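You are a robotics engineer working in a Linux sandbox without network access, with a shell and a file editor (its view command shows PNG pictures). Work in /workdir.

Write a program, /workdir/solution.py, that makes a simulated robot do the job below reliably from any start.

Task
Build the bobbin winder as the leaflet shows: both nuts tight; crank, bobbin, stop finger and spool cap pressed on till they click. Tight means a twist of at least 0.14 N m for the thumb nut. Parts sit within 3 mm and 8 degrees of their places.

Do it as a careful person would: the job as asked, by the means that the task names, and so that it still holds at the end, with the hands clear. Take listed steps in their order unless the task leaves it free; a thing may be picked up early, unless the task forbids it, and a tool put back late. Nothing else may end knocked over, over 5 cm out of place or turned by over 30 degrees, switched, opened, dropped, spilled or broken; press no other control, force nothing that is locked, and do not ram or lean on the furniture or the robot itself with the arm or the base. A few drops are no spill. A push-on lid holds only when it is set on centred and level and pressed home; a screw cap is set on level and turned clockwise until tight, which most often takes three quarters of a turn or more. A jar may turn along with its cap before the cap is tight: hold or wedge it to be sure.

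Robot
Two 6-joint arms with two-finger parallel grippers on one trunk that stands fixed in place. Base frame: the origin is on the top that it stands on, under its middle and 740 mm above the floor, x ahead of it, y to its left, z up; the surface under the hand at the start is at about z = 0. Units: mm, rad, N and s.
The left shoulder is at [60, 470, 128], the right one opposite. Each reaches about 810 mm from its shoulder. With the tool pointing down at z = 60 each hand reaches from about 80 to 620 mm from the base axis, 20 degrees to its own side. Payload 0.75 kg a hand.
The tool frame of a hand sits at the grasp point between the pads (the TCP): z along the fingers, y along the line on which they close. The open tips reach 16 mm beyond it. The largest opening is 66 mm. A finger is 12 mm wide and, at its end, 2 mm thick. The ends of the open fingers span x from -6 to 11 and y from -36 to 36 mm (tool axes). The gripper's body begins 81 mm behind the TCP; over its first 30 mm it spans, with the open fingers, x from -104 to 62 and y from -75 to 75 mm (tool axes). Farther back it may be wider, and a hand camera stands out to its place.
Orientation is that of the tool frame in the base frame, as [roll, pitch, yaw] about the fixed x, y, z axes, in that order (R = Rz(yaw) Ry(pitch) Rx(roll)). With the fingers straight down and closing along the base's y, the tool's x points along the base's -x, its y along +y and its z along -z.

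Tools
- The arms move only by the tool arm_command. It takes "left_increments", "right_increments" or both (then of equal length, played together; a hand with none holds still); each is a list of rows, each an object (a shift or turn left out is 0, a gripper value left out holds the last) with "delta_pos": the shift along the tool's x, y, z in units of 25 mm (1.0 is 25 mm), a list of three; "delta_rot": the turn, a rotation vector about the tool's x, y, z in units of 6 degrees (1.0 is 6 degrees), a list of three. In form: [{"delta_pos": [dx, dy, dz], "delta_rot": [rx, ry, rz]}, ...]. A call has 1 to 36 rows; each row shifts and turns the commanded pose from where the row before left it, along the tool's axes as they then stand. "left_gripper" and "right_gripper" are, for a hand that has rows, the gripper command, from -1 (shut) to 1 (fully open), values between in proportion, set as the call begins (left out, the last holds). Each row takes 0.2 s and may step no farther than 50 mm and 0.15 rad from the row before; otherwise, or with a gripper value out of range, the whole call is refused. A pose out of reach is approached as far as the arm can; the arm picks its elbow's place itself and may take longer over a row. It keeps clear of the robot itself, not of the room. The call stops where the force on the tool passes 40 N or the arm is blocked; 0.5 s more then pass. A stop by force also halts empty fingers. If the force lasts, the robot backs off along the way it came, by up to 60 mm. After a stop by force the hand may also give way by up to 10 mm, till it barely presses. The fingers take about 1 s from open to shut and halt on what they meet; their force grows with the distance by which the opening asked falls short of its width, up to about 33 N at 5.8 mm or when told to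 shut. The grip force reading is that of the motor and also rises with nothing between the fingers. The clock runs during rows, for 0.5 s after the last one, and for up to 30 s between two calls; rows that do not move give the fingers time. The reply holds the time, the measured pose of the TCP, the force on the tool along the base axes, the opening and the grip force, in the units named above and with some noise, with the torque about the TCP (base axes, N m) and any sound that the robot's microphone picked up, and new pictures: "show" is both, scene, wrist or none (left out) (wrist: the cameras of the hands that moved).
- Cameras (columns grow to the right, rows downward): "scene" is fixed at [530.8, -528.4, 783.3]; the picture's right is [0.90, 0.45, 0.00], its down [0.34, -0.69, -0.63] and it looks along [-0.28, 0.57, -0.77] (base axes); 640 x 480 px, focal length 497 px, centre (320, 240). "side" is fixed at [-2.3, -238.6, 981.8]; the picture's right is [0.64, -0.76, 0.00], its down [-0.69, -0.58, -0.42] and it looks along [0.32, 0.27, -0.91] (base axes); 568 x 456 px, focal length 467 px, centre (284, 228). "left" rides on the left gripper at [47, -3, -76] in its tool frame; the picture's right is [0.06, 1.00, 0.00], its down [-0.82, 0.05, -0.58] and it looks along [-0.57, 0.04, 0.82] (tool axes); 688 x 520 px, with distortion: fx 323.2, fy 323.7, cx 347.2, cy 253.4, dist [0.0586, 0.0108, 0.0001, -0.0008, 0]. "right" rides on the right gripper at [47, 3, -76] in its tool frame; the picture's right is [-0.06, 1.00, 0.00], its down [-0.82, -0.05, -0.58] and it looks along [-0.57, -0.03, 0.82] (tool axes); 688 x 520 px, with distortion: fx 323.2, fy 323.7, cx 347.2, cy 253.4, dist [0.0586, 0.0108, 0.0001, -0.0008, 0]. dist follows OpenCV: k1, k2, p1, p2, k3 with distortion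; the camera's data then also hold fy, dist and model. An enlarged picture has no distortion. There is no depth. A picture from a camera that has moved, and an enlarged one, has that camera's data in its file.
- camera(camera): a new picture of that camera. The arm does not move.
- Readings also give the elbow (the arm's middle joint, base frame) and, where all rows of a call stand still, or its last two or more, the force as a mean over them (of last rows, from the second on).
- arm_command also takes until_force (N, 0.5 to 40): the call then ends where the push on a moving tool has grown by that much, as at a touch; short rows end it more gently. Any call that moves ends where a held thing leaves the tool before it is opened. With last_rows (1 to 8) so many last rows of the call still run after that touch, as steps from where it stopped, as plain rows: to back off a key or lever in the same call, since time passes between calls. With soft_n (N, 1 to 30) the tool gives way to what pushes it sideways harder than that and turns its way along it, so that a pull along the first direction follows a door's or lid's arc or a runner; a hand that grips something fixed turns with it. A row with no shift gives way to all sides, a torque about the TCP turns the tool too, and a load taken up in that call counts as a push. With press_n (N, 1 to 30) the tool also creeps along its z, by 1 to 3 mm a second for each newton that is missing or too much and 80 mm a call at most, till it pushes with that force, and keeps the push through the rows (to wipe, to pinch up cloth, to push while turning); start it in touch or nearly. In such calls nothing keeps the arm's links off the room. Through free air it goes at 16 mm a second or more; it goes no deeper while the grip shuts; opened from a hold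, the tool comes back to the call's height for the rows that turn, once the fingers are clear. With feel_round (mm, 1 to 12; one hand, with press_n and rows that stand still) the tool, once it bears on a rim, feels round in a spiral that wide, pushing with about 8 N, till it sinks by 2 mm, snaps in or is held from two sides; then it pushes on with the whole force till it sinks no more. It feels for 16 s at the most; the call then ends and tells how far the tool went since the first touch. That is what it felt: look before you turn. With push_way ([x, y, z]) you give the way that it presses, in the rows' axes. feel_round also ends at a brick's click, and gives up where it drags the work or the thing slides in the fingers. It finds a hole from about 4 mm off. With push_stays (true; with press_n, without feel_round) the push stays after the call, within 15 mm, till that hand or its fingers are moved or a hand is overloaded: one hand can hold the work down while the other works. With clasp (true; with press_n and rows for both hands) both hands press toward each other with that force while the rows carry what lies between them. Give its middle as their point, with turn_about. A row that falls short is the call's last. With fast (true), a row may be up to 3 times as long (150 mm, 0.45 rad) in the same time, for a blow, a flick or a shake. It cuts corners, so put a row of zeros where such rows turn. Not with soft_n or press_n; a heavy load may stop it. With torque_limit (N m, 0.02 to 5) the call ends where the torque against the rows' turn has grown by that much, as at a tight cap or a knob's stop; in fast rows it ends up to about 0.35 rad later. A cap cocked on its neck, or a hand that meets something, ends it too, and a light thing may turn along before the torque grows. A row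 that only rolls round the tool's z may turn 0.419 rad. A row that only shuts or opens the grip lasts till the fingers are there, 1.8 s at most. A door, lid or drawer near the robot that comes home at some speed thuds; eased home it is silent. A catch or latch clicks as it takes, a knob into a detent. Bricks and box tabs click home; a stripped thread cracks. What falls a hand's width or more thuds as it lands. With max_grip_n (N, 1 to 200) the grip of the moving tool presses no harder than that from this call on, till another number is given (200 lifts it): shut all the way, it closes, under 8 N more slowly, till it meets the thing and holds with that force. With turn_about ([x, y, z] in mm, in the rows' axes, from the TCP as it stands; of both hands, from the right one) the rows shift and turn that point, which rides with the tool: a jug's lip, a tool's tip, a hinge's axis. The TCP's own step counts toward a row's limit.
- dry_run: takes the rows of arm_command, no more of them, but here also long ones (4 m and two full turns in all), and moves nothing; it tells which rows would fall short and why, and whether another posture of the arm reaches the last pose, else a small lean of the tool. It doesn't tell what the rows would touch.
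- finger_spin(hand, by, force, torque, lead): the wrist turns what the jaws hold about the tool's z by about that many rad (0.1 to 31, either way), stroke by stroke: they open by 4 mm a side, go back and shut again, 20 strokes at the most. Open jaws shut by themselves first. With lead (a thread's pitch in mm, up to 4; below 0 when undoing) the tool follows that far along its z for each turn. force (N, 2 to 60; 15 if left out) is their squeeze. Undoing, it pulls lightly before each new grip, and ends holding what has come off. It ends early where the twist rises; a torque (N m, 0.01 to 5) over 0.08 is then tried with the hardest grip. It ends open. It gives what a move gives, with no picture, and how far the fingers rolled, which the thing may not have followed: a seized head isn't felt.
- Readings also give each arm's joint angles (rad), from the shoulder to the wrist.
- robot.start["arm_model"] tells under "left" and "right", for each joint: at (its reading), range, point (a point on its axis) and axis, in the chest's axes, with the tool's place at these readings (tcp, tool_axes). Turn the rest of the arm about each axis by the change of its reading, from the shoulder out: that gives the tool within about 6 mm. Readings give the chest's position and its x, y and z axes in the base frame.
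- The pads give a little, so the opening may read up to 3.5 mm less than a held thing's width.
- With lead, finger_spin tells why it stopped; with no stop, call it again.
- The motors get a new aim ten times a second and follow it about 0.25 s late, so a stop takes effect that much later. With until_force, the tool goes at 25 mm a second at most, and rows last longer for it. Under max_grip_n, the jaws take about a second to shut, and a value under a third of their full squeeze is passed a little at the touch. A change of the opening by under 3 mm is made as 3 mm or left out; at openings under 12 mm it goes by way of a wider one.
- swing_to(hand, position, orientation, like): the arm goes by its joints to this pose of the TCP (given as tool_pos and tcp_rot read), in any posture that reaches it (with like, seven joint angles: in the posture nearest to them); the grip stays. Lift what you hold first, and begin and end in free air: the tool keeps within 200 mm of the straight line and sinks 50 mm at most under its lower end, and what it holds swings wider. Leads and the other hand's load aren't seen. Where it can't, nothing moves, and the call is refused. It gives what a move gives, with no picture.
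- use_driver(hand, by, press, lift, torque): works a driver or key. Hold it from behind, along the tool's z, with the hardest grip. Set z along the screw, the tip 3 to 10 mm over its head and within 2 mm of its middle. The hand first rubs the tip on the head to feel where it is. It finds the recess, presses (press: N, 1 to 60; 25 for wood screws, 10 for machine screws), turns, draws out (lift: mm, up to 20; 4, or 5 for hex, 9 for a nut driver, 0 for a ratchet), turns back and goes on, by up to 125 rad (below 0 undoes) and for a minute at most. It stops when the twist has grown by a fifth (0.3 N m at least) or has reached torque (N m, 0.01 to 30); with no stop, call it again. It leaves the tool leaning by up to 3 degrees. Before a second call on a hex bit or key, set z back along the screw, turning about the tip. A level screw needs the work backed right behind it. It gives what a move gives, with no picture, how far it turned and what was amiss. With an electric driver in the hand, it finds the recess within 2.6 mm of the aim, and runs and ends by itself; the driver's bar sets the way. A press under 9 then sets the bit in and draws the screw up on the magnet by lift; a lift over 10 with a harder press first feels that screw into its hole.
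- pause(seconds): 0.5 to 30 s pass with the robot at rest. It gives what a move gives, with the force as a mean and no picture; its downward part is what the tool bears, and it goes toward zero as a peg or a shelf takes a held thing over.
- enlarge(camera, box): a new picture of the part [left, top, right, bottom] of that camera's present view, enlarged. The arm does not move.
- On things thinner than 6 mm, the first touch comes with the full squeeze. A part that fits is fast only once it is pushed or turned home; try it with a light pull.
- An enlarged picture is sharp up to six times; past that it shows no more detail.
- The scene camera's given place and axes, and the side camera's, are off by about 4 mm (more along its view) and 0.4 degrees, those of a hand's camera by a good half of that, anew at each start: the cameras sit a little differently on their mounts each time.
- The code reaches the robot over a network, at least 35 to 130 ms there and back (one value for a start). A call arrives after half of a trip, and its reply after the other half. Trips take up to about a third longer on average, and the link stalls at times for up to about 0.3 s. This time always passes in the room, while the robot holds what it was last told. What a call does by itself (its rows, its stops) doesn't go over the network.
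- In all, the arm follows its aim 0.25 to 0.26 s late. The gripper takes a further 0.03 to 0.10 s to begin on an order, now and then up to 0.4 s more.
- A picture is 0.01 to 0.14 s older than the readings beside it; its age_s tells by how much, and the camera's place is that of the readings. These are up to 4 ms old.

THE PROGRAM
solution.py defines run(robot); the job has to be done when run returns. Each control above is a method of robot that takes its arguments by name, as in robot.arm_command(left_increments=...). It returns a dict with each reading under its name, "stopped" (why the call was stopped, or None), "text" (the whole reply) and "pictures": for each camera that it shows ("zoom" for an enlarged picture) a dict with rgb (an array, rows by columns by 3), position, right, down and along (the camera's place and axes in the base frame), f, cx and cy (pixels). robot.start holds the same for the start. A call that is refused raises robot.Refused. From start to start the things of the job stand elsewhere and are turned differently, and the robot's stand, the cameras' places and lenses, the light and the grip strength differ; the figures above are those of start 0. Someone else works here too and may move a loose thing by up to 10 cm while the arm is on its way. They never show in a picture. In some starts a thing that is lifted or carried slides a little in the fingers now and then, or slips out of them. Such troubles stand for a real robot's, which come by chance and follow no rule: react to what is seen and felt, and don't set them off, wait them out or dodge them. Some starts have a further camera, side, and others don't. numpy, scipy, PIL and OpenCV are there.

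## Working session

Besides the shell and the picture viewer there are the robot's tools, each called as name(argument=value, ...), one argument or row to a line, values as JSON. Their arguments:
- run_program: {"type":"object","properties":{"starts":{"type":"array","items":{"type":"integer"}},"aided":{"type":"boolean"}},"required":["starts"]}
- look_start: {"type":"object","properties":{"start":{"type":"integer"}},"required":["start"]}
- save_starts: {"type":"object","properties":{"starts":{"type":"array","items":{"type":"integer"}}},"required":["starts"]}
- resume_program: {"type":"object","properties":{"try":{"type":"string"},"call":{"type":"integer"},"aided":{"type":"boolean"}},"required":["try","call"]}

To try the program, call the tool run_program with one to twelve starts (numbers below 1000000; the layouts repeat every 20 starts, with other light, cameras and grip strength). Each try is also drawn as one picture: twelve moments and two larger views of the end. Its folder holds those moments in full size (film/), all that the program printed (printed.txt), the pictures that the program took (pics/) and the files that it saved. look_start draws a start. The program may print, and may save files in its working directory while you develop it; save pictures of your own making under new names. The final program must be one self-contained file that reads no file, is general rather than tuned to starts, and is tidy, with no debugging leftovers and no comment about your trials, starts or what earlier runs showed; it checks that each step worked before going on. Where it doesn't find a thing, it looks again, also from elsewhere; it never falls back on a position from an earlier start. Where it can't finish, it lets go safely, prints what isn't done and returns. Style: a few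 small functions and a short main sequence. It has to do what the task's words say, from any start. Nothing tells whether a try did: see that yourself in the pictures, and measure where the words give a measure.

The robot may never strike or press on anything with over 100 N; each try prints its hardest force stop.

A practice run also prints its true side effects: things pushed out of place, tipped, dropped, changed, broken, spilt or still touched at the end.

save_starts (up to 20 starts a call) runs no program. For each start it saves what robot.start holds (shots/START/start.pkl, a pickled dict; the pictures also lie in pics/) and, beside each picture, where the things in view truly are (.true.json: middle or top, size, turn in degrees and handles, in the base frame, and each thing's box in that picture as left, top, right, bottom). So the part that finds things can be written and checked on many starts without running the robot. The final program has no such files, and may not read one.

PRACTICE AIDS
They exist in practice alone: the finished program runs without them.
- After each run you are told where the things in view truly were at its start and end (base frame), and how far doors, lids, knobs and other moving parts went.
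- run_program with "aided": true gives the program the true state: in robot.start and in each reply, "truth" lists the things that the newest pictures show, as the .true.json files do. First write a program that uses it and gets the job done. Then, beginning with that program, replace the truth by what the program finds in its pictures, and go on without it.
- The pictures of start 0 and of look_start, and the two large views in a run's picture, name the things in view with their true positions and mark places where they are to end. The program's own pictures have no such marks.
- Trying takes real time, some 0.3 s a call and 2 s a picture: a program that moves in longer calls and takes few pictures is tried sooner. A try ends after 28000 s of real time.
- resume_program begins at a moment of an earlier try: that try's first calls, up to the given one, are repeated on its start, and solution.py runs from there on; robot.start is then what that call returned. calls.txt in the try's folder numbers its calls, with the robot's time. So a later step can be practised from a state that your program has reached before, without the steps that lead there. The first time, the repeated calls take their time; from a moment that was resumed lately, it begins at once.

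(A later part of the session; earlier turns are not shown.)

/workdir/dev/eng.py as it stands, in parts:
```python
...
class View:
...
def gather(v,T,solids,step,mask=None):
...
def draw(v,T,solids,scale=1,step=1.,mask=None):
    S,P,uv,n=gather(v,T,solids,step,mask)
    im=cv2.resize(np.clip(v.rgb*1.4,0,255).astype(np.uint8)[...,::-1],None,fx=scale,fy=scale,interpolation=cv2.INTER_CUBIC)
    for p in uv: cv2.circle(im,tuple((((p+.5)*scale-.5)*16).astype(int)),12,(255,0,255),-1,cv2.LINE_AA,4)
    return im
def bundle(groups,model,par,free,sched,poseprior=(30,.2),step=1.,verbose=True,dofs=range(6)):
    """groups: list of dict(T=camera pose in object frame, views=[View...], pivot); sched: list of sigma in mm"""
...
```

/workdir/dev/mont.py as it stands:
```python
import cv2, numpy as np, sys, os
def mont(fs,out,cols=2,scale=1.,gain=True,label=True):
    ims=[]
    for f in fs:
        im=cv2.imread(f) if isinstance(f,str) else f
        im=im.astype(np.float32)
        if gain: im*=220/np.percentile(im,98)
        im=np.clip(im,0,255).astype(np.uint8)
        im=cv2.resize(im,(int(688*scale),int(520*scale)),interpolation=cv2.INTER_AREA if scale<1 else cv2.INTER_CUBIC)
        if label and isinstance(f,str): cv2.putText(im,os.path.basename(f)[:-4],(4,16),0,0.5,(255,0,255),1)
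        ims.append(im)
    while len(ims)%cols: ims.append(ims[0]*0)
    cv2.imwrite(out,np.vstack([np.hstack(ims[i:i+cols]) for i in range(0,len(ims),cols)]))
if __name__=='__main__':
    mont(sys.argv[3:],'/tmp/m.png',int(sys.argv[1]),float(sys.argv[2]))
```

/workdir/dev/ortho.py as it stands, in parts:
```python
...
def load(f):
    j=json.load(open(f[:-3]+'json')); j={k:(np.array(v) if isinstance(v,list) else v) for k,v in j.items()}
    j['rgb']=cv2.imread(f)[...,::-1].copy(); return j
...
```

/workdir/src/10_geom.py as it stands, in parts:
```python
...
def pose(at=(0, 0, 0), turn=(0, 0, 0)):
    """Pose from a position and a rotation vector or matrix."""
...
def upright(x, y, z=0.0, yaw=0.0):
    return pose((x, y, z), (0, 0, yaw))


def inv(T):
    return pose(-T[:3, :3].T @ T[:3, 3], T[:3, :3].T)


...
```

View /tmp/m.png

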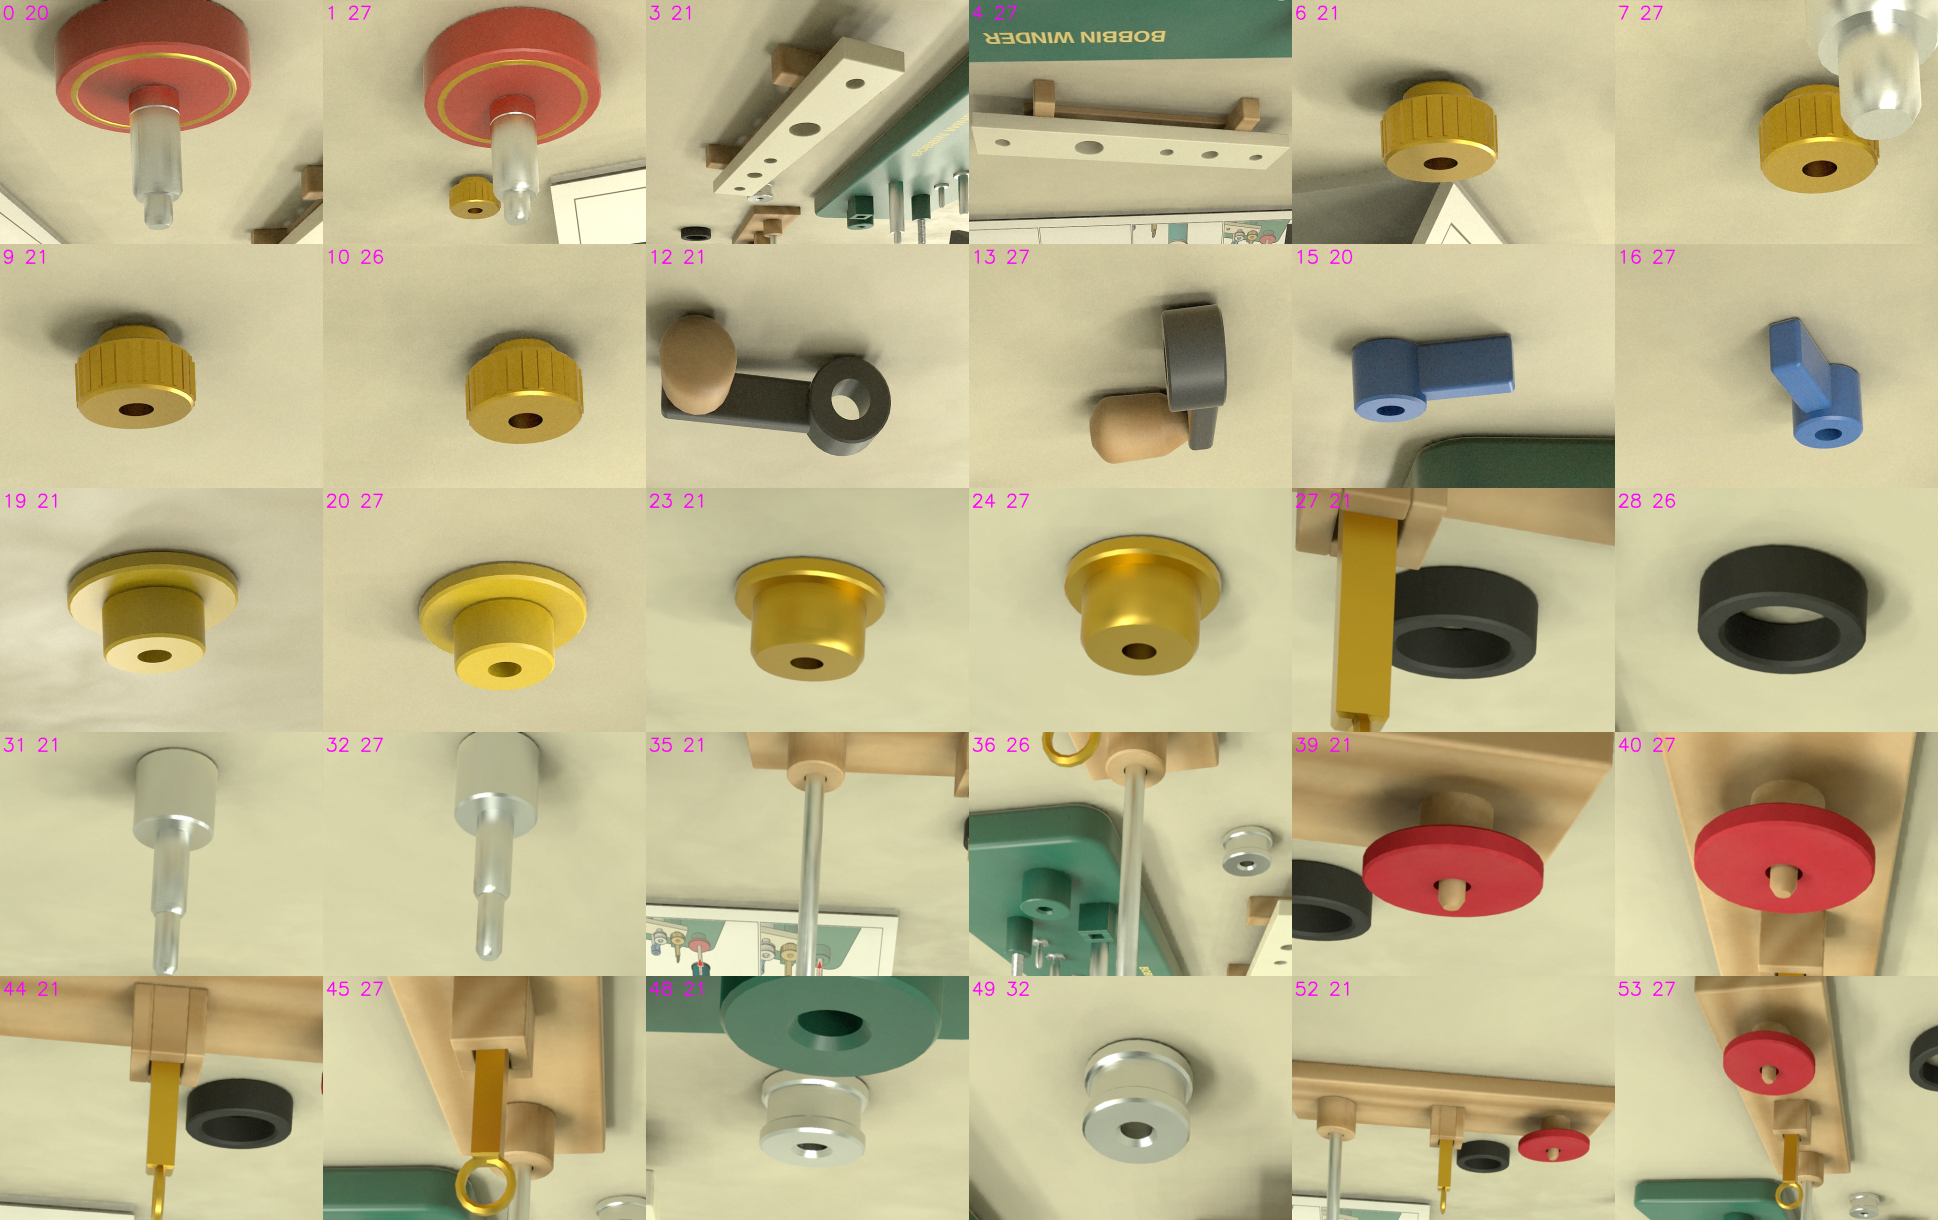

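```bash
cd /workdir && cat > dev/partfit2.py <<'E'
from eng import *
from mont import mont
SV=pickle.load(open('runs/014_start0/side.pkl','rb'))
def groups(ids,T):
    G=[]
    for i in ids:
        d=SV[i][2]; v=View.__new__(View); v.rgb=d['rgb'].astype(np.float32); v.T=d['T']; v.f=d['f']; v.c=d['centre']; v.k=d['dist']; v.mask=d['blind']
        G.append(dict(T=inv(T)@v.T,views=[v],dark=False))
    return G
def at(i,z=0):
    t=SV[i][1]; return upright(t['centre'][0]+2,t['centre'][1]+1.5,z,np.radians(t['yaw']))
def O(p): return type('o',(),p)
def L(prof,x=0,y=0,hx=0,hy=0): return (x,y,hx,hy,prof)
S={}
def add(k,ids,par,f,fixed=(),T=None): S[k]=(ids,par,lambda p:f(O(p)),fixed,at(ids[0]) if T is None else T)
add('wheel',[0,1,2],dict(z=.7,h=12,b=.6,r1=7,h1=40,c=1,r2=4,H=48,c2=1),lambda g:[L([(27,g.z),(27,g.h-g.b),(27-g.b,g.h),(g.r1,g.h),(g.r1,g.h1-g.c),(g.r1-g.c,g.h1),(g.r2,g.h1),(g.r2,g.H-g.c2),(g.r2-g.c2,g.H)])],['H'])
add('nut',[6,8,9,10,11],dict(z=.4,rn=7.5,hn=4.5,r=11,H=13,c=.6,b=3.35),lambda g:[L([(g.rn,g.z),(g.rn,g.hn),(g.r,g.hn),(g.r,g.H-g.c),(g.r-g.c,g.H),(g.b,g.H)])],['H'])
add('finger',[15,16,17,18],dict(z=.4,r=7,H=11,c=.5,b=2.75,hx=2.4,y1=24,z0=.5,z1=9),lambda g:[L([(g.r,g.z),(g.r,g.H-g.c),(g.r-g.c,g.H),(g.b,g.H)]),L([(0,g.z0),(0,g.z1)],0,-(g.y1+6)/2,g.hx,(g.y1-6)/2)],['H'],at(15)@pose((0,8.5,0)))
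add('cap',[19,20,21,22],dict(z=.4,R=16,h=2.7,r=9.6,H=12,c=.5,b=3.25),lambda g:[L([(g.R,g.z),(g.R,g.h),(g.r,g.h),(g.r,g.H-g.c),(g.r-g.c,g.H),(g.b,g.H)])],['H'])
add('bobbin',[49,50,51],dict(z=.4,R=10.5,h=1.8,r=9.3,h2=10,H=12,b=4,b2=2.9),lambda g:[L([(g.R,g.z),(g.R,g.h),(g.r,g.h),(g.r,g.h2),(g.R,g.h2),(g.R,g.H-.2),(g.b,g.H),(g.b2,g.H-1)])],['H'])
add('hub',[23,24,25,26],dict(z=.4,R=14.5,h=2,r=11,H=14,b=3.35,c=1.3),lambda g:[L([(g.R,g.z),(g.R,g.h),(g.r,g.h),(g.r,g.H-g.c),(g.r-g.c,g.H),(g.b,g.H)])],['H'])
add('tyre',[28,29,30],dict(z=.6,R=16,H=9,c=.6,b=11.3,c2=1),lambda g:[L([(g.R,g.z),(g.R,g.H-g.c),(g.R-g.c,g.H),(g.b+g.c2,g.H),(g.b,g.H-g.c2)])],['H'])
add('spindle',[31,32,33,34],dict(z=.5,R=9,h=15,r1=4,h1=32,r2=2.8,H=45),lambda g:[L([(g.R,g.z),(g.R,g.h),(g.r1,g.h),(g.r1,g.h1-.5),(g.r1-.5,g.h1),(g.r2,g.h1),(g.r2,g.H-1.2),(g.r2-1.2,g.H)])],['H'])
add('felt',[39,40,41,42],dict(z=18.2,R=17,H=22,b=3.6,rb=7,hb=7,rp=2.6,hp=27),lambda g:[L([(g.R,g.z),(g.R,g.H),(g.b,g.H)]),L([(g.rb,g.hb),(g.rb,17)]),L([(g.rp,22),(g.rp,g.hp-1),(g.rp-1,g.hp)])],['H'])
add('guide',[44,45,46,47],dict(h=3,H=43,k=7.2,kz=24,z=8),lambda g:[L([(0,g.kz),(0,g.H)],0,0,g.h,g.h),L([(0,g.z),(0,g.kz)],0,0,g.k,g.k)],['z'])
add('rest',[52,53,54,55],dict(hx=75,hy=22,z=8,k=7.2,kz=24,r=8,rz=24,px=52,fx=-52,pz=90,gz=43),lambda g:[L([(0,.3),(0,g.z)],0,0,g.hx,g.hy),L([(0,g.z),(0,g.kz)],0,0,g.k,g.k),L([(0,g.kz),(0,g.gz)],0,0,3,3),L([(g.r,g.z),(g.r,g.rz),(3,g.rz),(3,g.pz-1),(2,g.pz)],g.px),L([(17,18.2),(17,22),(3.6,22)],g.fx)])
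HY=[(71,3.35),(26,7.3),(-17.5,3.3),(-42.9,4.3),(-71,3.35)]
add('plate',[3,4,5],dict(hx=85,hy=14,z=12.3,r0=3.4,r1=7.3,r2=3.4,r3=4.3,x0=71,x1=26,x2=-17.5,x3=-42.9,x4=-71,bx=55,bw=6,bl=25,bz=12),lambda g:[L([(0,g.z),(0,20)],0,0,g.hx,g.hy)]+[L([(r+.01,19.99),(r,20)],x) for x,r in((g.x0,g.r0),(g.x1,g.r1),(g.x2,g.r2),(g.x3,g.r3),(g.x4,g.r0))])
Tc=upright(187,-275.5,8,np.radians(6))
def coarse(g,solids,R=60):
    v=g['views'][0]; S_,P,uv,n=gather(v,g['T'],solids,.7,v.mask)
    G=np.stack([cv2.Sobel(cv2.GaussianBlur(v.rgb,(0,0),3),cv2.CV_32F,*d) for d in((1,0),(0,1))],-1); sc=[]
    for dx in range(-R,R+1,3):
        for dy in range(-R,R+1,3):
            q=(uv+[dx,dy]).astype(int); ok=(q>=0).all(1)&(q<[v.rgb.shape[1],v.rgb.shape[0]]).all(1)
            e=norm((G[q[ok,1],q[ok,0]]*n[ok,None]).sum(-1),axis=1); sc.append(((e/(e+15)).sum(),dx,dy))
    _,dx,dy=max(sc); d=norm(P.mean(0)-g['T'][:3,3])/v.f[0]; g['T']=g['T']@pose((-dx*d,-dy*d,0)); return max(sc)[0]
def crank(g): return [L([(g.r,g.z),(g.r,g.H),(g.b,g.H)]),L([(0,g.z0),(0,g.z1)],(g.x1+8)/2,0,(g.x1-8)/2,g.hy),L([(g.k0,g.z1),(g.k1,g.a),(g.k1,g.a2),(g.k2,g.T)],g.kx)]
if __name__=='__main__':
    ims=[]
    cp=dict(r=9,z=.3,H=10,b=4.25,z0=4.5,z1=9,x1=39,hy=5,k0=3.5,k1=7,k2=4,a=15,a2=24.5,T=29,kx=33); best=[]
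    if 'crank' in sys.argv:
      for a in(1,-1):
        for b in(0,np.pi):
            T=Tc@pose(turn=(0,0,b))@pose(turn=(a*np.radians(87),0,0))@pose((-15.5,0,-14.5)); G=groups([12,13,14],T); best.append((sum(coarse(g,crank(O(cp))) for g in G),a,b,T))
      print([b[:3] for b in best]); add('crank',[12,13,14],cp,crank,['T'],max(best,key=lambda b:b[0])[3])
    for k in sys.argv[1:] or S:
        ids,par,model,fixed,T=S[k]; G=groups(ids,T)
        for g in G: coarse(g,model(par))
        bundle(G,model,par,[f for f in par if f not in fixed],[(1,0),(.7,0),(.7,1),(.5,1),(.5,1),(.3,1),(.3,1),(.2,1),(.15,1),(.1,1)],poseprior=(.3,.003 if k!='crank' else .02),step=.5,verbose=False)
        print(k,{a:round(float(b),2) for a,b in par.items()})
        if k=='crank': print([g['views'][0].T@inv(g['T']) for g in G])
        ims+=[draw(g['views'][0],g['T'],model(par),step=.7) for g in (G[0],G[-1])]
    mont(ims,'/tmp/m.png',6,.47,gain=False)
E
time python3 dev/partfit2.py wheel nut finger cap bobbin hub tyre spindle felt guide rest plate crank
```

```text
[(np.float64(600.1524876694752), 1, 0), (np.float64(397.026838947844), 1, 3.141592653589793), (np.float64(386.61298802231516), -1, 0), (np.float64(447.189975174856), -1, 3.141592653589793)]
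wheel {'z': -0.1, 'h': 11.87, 'b': 0.51, 'r1': 7.01, 'h1': 39.95, 'c': 1.07, 'r2': 4.01, 'H': 48.0, 'c2': 1.03}
nut {'z': 0.7, 'rn': 6.63, 'hn': 5.02, 'r': 10.72, 'H': 13.0, 'c': 0.01, 'b': 3.52}
finger {'z': 0.56, 'r': 6.96, 'H': 11.0, 'c': -0.0, 'b': 2.73, 'hx': 2.88, 'y1': 23.51, 'z0': 0.69, 'z1': 8.91}
cap {'z': -0.1, 'R': 15.93, 'h': 2.7, 'r': 9.22, 'H': 12.0, 'c': 0.01, 'b': 3.25}
bobbin {'z': 0.98, 'R': 10.25, 'h': 3.03, 'r': 10.25, 'h2': 11.87, 'H': 12.0, 'b': 2.8, 'b2': 2.9}
hub {'z': -0.04, 'R': 14.04, 'h': -0.04, 'r': 10.27, 'H': 14.0, 'b': 3.19, 'c': 0.0}
tyre {'z': 0.28, 'R': 15.75, 'H': 9.0, 'c': 0.32, 'b': 10.64, 'c2': 0.34}
spindle {'z': 0.11, 'R': 9.06, 'h': 13.79, 'r1': 4.01, 'h1': 31.97, 'r2': 2.87, 'H': 45.0}
felt {'z': 18.93, 'R': 17.04, 'H': 22.0, 'b': 2.65, 'rb': 7.05, 'hb': 8.37, 'rp': 2.56, 'hp': 26.46}
guide {'h': 3.04, 'H': 43.48, 'k': 7.68, 'kz': 21.69, 'z': 8.0}
rest {'hx': 75.52, 'hy': 22.02, 'z': 8.0, 'k': 7.7, 'kz': 21.98, 'r': 9.02, 'rz': 21.87, 'px': 52.53, 'fx': -52.5, 'pz': 91.0, 'gz': 43.94}
plate {'hx': 84.94, 'hy': 13.87, 'z': 12.32, 'r0': 3.8, 'r1': 7.77, 'r2': 3.77, 'r3': 4.77, 'x0': 71.14, 'x1': 26.16, 'x2': -17.29, 'x3': -42.76, 'x4': -71.09, 'bx': 55.0, 'bw': 6.0, 'bl': 25.0, 'bz': 12.0}
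crank {'r': 8.96, 'z': -0.32, 'H': 10.81, 'b': 4.25, 'z0': 6.17, 'z1': 9.0, 'x1': 39.85, 'hy': 6.02, 'k0': 5.68, 'k1': 7.25, 'k2': 4.41, 'a': 15.45, 'a2': 26.3, 'T': 29.0, 'kx': 33.15}
[array([[   0.99,    0.07,    0.11,  173.2 ],
       [   0.1 ,    0.07,   -0.99, -265.95],
       [  -0.08,    1.  ,    0.06,   10.98],
       [   0.  ,    0.  ,    0.  ,    1.  ]]), array([[   0.99,   -0.01,    0.12,  169.38],
       [   0.12,    0.04,   -0.99, -259.97],
       [   0.  ,    1.  ,    0.04,   10.02],
       [   0.  ,    0.  ,    0.  ,    1.  ]]), array([[   0.99,    0.01,    0.11,  173.3 ],
       [   0.11,    0.05,   -0.99, -262.03],
       [  -0.01,    1.  ,    0.04,    7.32],
       [   0.  ,    0.  ,    0.  ,    1.  ]])]/workdir/dev/partfit2.py:37: RuntimeWarning: Mean of empty slice.
  _,dx,dy=max(sc); d=norm(P.mean(0)-g['T'][:3,3])/v.f[0]; g['T']=g['T']@pose((-dx*d,-dy*d,0)); return max(sc)[0]
numpy/_core/_methods.py:136: RuntimeWarning: invalid value encountered in divide
  ret = um.true_divide(

real	0m20.041s
user	0m20.564s
sys	0m0.340s
```

View /tmp/m.png

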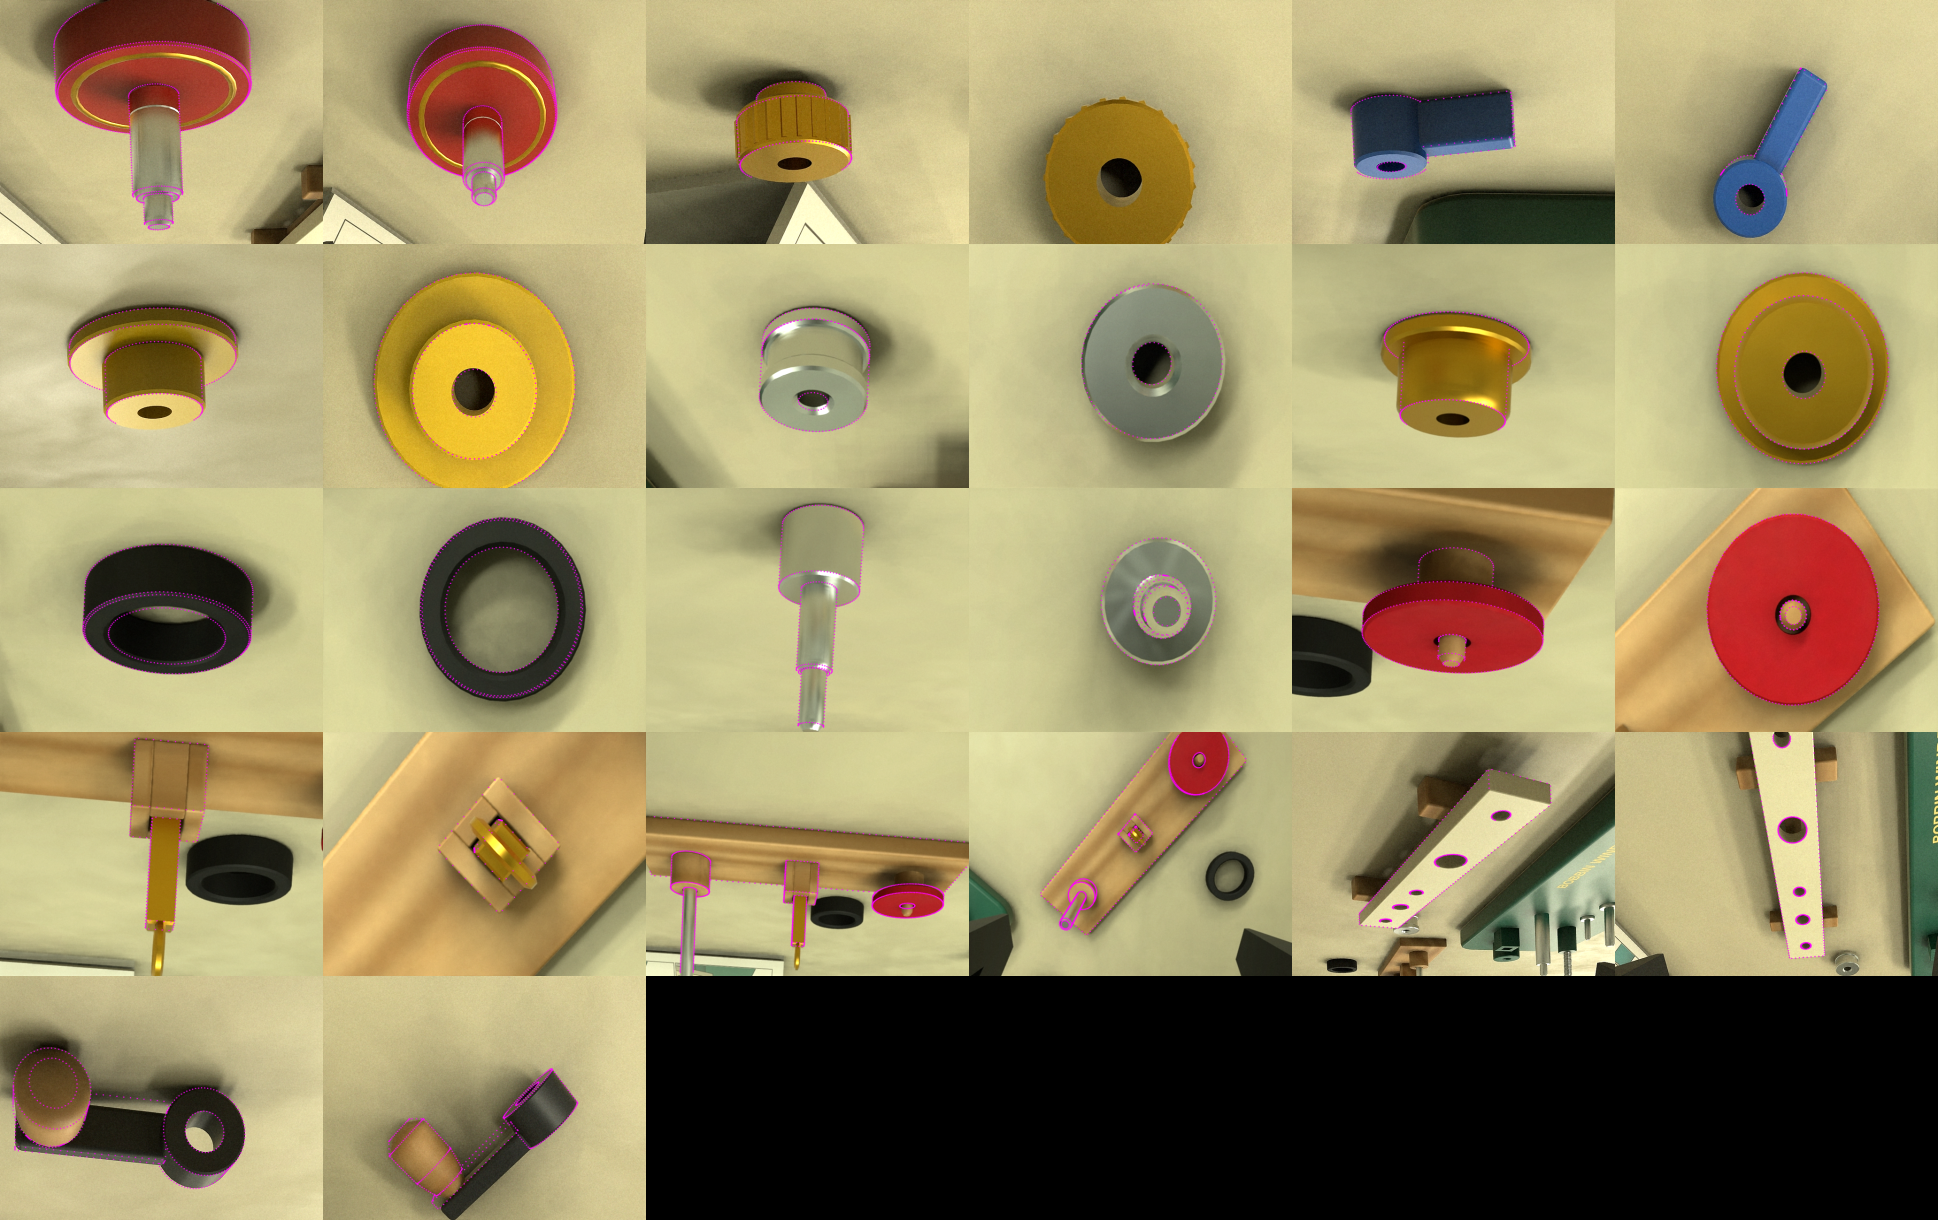

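```bash
cd /workdir && python3 - <<'E'
s=open('dev/partfit2.py').read()
s=s.replace("rn=7.5,hn=4.5,r=11,H=13,c=.6,b=3.35)","rn=6.7,hn=5,r=10.7,H=13,c=.6,b=3.45)").replace("(g.b,g.H)])],['H'])\nadd('finger'","(g.b,g.H)])],['H','c'])\nadd('finger'")
s=s.replace("['H'],at(15)","['H','c'],at(15)").replace("(g.b,g.H)])],['H'])\nadd('bobbin'","(g.b,g.H)])],['H','c'])\nadd('bobbin'")
s=s.replace("dict(z=.4,R=10.5,h=1.8,r=9.3,h2=10,H=12,b=4,b2=2.9),lambda g:[L([(g.R,g.z),(g.R,g.h),(g.r,g.h),(g.r,g.h2),(g.R,g.h2),(g.R,g.H-.2),(g.b,g.H),(g.b2,g.H-1)])],['H'])","dict(z=.2,R=10.5,h=1.8,r=9.4,h2=10,H=12,b=4.2,b2=3.1),lambda g:[L([(g.R,g.z),(g.R,g.h),(g.r,g.h+.8),(g.r,g.h2-.8),(g.R,g.h2),(g.R,g.H-.5),(g.R-.5,g.H),(g.b,g.H),(g.b2,g.H-1.1)])],['H','h','h2','z'])")
s=s.replace("dict(z=.4,R=14.5,h=2,r=11,H=14,b=3.35,c=1.3),lambda g:[L([(g.R,g.z),(g.R,g.h),(g.r,g.h),(g.r,g.H-g.c),(g.r-g.c,g.H),(g.b,g.H)])],['H'])","dict(z=.1,R=14.4,h=1.6,r=10.6,H=14,b=3.3,c=1.5,c2=1.2),lambda g:[L([(g.R,g.z),(g.R,g.h),(g.R-.5,g.h+.5),(g.r,g.h+.5),(g.r,g.H-g.c),(g.r-g.c2,g.H),(g.b,g.H)])],['H','h','c','z'])")
s=s.replace("(g.b,g.H-g.c2)])],['H'])","(g.b,g.H-g.c2)])],['H','c','c2'])").replace("b=11.3,c2=1","b=10.8,c2=1")
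s=s.replace("z=.3,H=10,b=4.25,z0=4.5,z1=9,x1=39,hy=5,k0=3.5,k1=7,k2=4,a=15,a2=24.5","z=.3,H=10.8,b=4.25,z0=2,z1=7,x1=39.8,hy=5,k0=4,k1=7.2,k2=4.4,a=14,a2=25.5")
s=s.replace("(np.radians(6))","(np.radians(6))").replace("Tc=upright(187,-275.5,8,np.radians(6))","Tc=upright(187,-275.5,8,np.radians(6))@pose(turn=(0,.05,0))")
s=s.replace("[(1,0),(.7,0),(.7,1),(.5,1),(.5,1),(.3,1),(.3,1),(.2,1),(.15,1),(.1,1)]","[(1,0),(.7,0),(.5,0),(.3,0)]+[(1,1),(.7,1),(.5,1)]*(k=='crank')+[(.3,1),(.25,1),(.2,1),(.15,1),(.1,1)]")
s=s.replace("ims+=[draw(g['views'][0],g['T'],model(par),step=.7) for g in (G[0],G[-1])]","ims+=[draw(g['views'][0],g['T'],model(par),step=.7) for g in (G if k in('crank','bobbin') else [G[0],G[-1]] if k=='hub' else G[:1])]").replace("6,.47","4,.7")
open('dev/partfit2.py','w').write(s)
E
python3 dev/partfit2.py nut finger cap tyre bobbin hub crank 2>/dev/null
```

```text
[(np.float64(720.9390125721783), 1, 0), (np.float64(420.4971397222829), 1, 3.141592653589793), (np.float64(401.04077501312315), -1, 0), (np.float64(440.73688031623607), -1, 3.141592653589793)]
nut {'z': 0.72, 'rn': 6.64, 'hn': 4.68, 'r': 10.75, 'H': 13.0, 'c': 0.6, 'b': 3.26}
finger {'z': 0.32, 'r': 6.97, 'H': 11.0, 'c': 0.5, 'b': 2.73, 'hx': 2.86, 'y1': 23.7, 'z0': 0.38, 'z1': 8.62}
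cap {'z': 0.44, 'R': 16.01, 'h': 2.48, 'r': 9.61, 'H': 12.0, 'c': 0.5, 'b': 3.25}
tyre {'z': 0.18, 'R': 15.9, 'H': 9.0, 'c': 0.6, 'b': 10.96, 'c2': 1.0}
bobbin {'z': 0.2, 'R': 10.48, 'h': 1.8, 'r': 10.45, 'h2': 10.0, 'H': 12.0, 'b': 4.13, 'b2': 3.1}
hub {'z': 0.1, 'R': 14.84, 'h': 1.6, 'r': 11.22, 'H': 14.0, 'b': 3.29, 'c': 1.5, 'c2': 1.02}
crank {'r': 8.97, 'z': 0.47, 'H': 11.52, 'b': 4.26, 'z0': 0.8, 'z1': 6.62, 'x1': 39.98, 'hy': 4.6, 'k0': 3.96, 'k1': 7.12, 'k2': 6.98, 'a': 12.45, 'a2': 26.88, 'T': 29.0, 'kx': 33.12}
[array([[   0.99,    0.07,    0.12,  172.67],
       [   0.12,    0.09,   -0.99, -264.49],
       [  -0.08,    0.99,    0.08,   10.52],
       [   0.  ,    0.  ,    0.  ,    1.  ]]), array([[   0.99,    0.07,    0.12,  169.56],
       [   0.11,    0.04,   -0.99, -259.24],
       [  -0.07,    1.  ,    0.04,   12.46],
       [   0.  ,    0.  ,    0.  ,    1.  ]]), array([[   0.99,    0.04,    0.11,  173.26],
       [   0.11,    0.05,   -0.99, -261.37],
       [  -0.05,    1.  ,    0.04,    8.36],
       [   0.  ,    0.  ,    0.  ,    1.  ]])]
```

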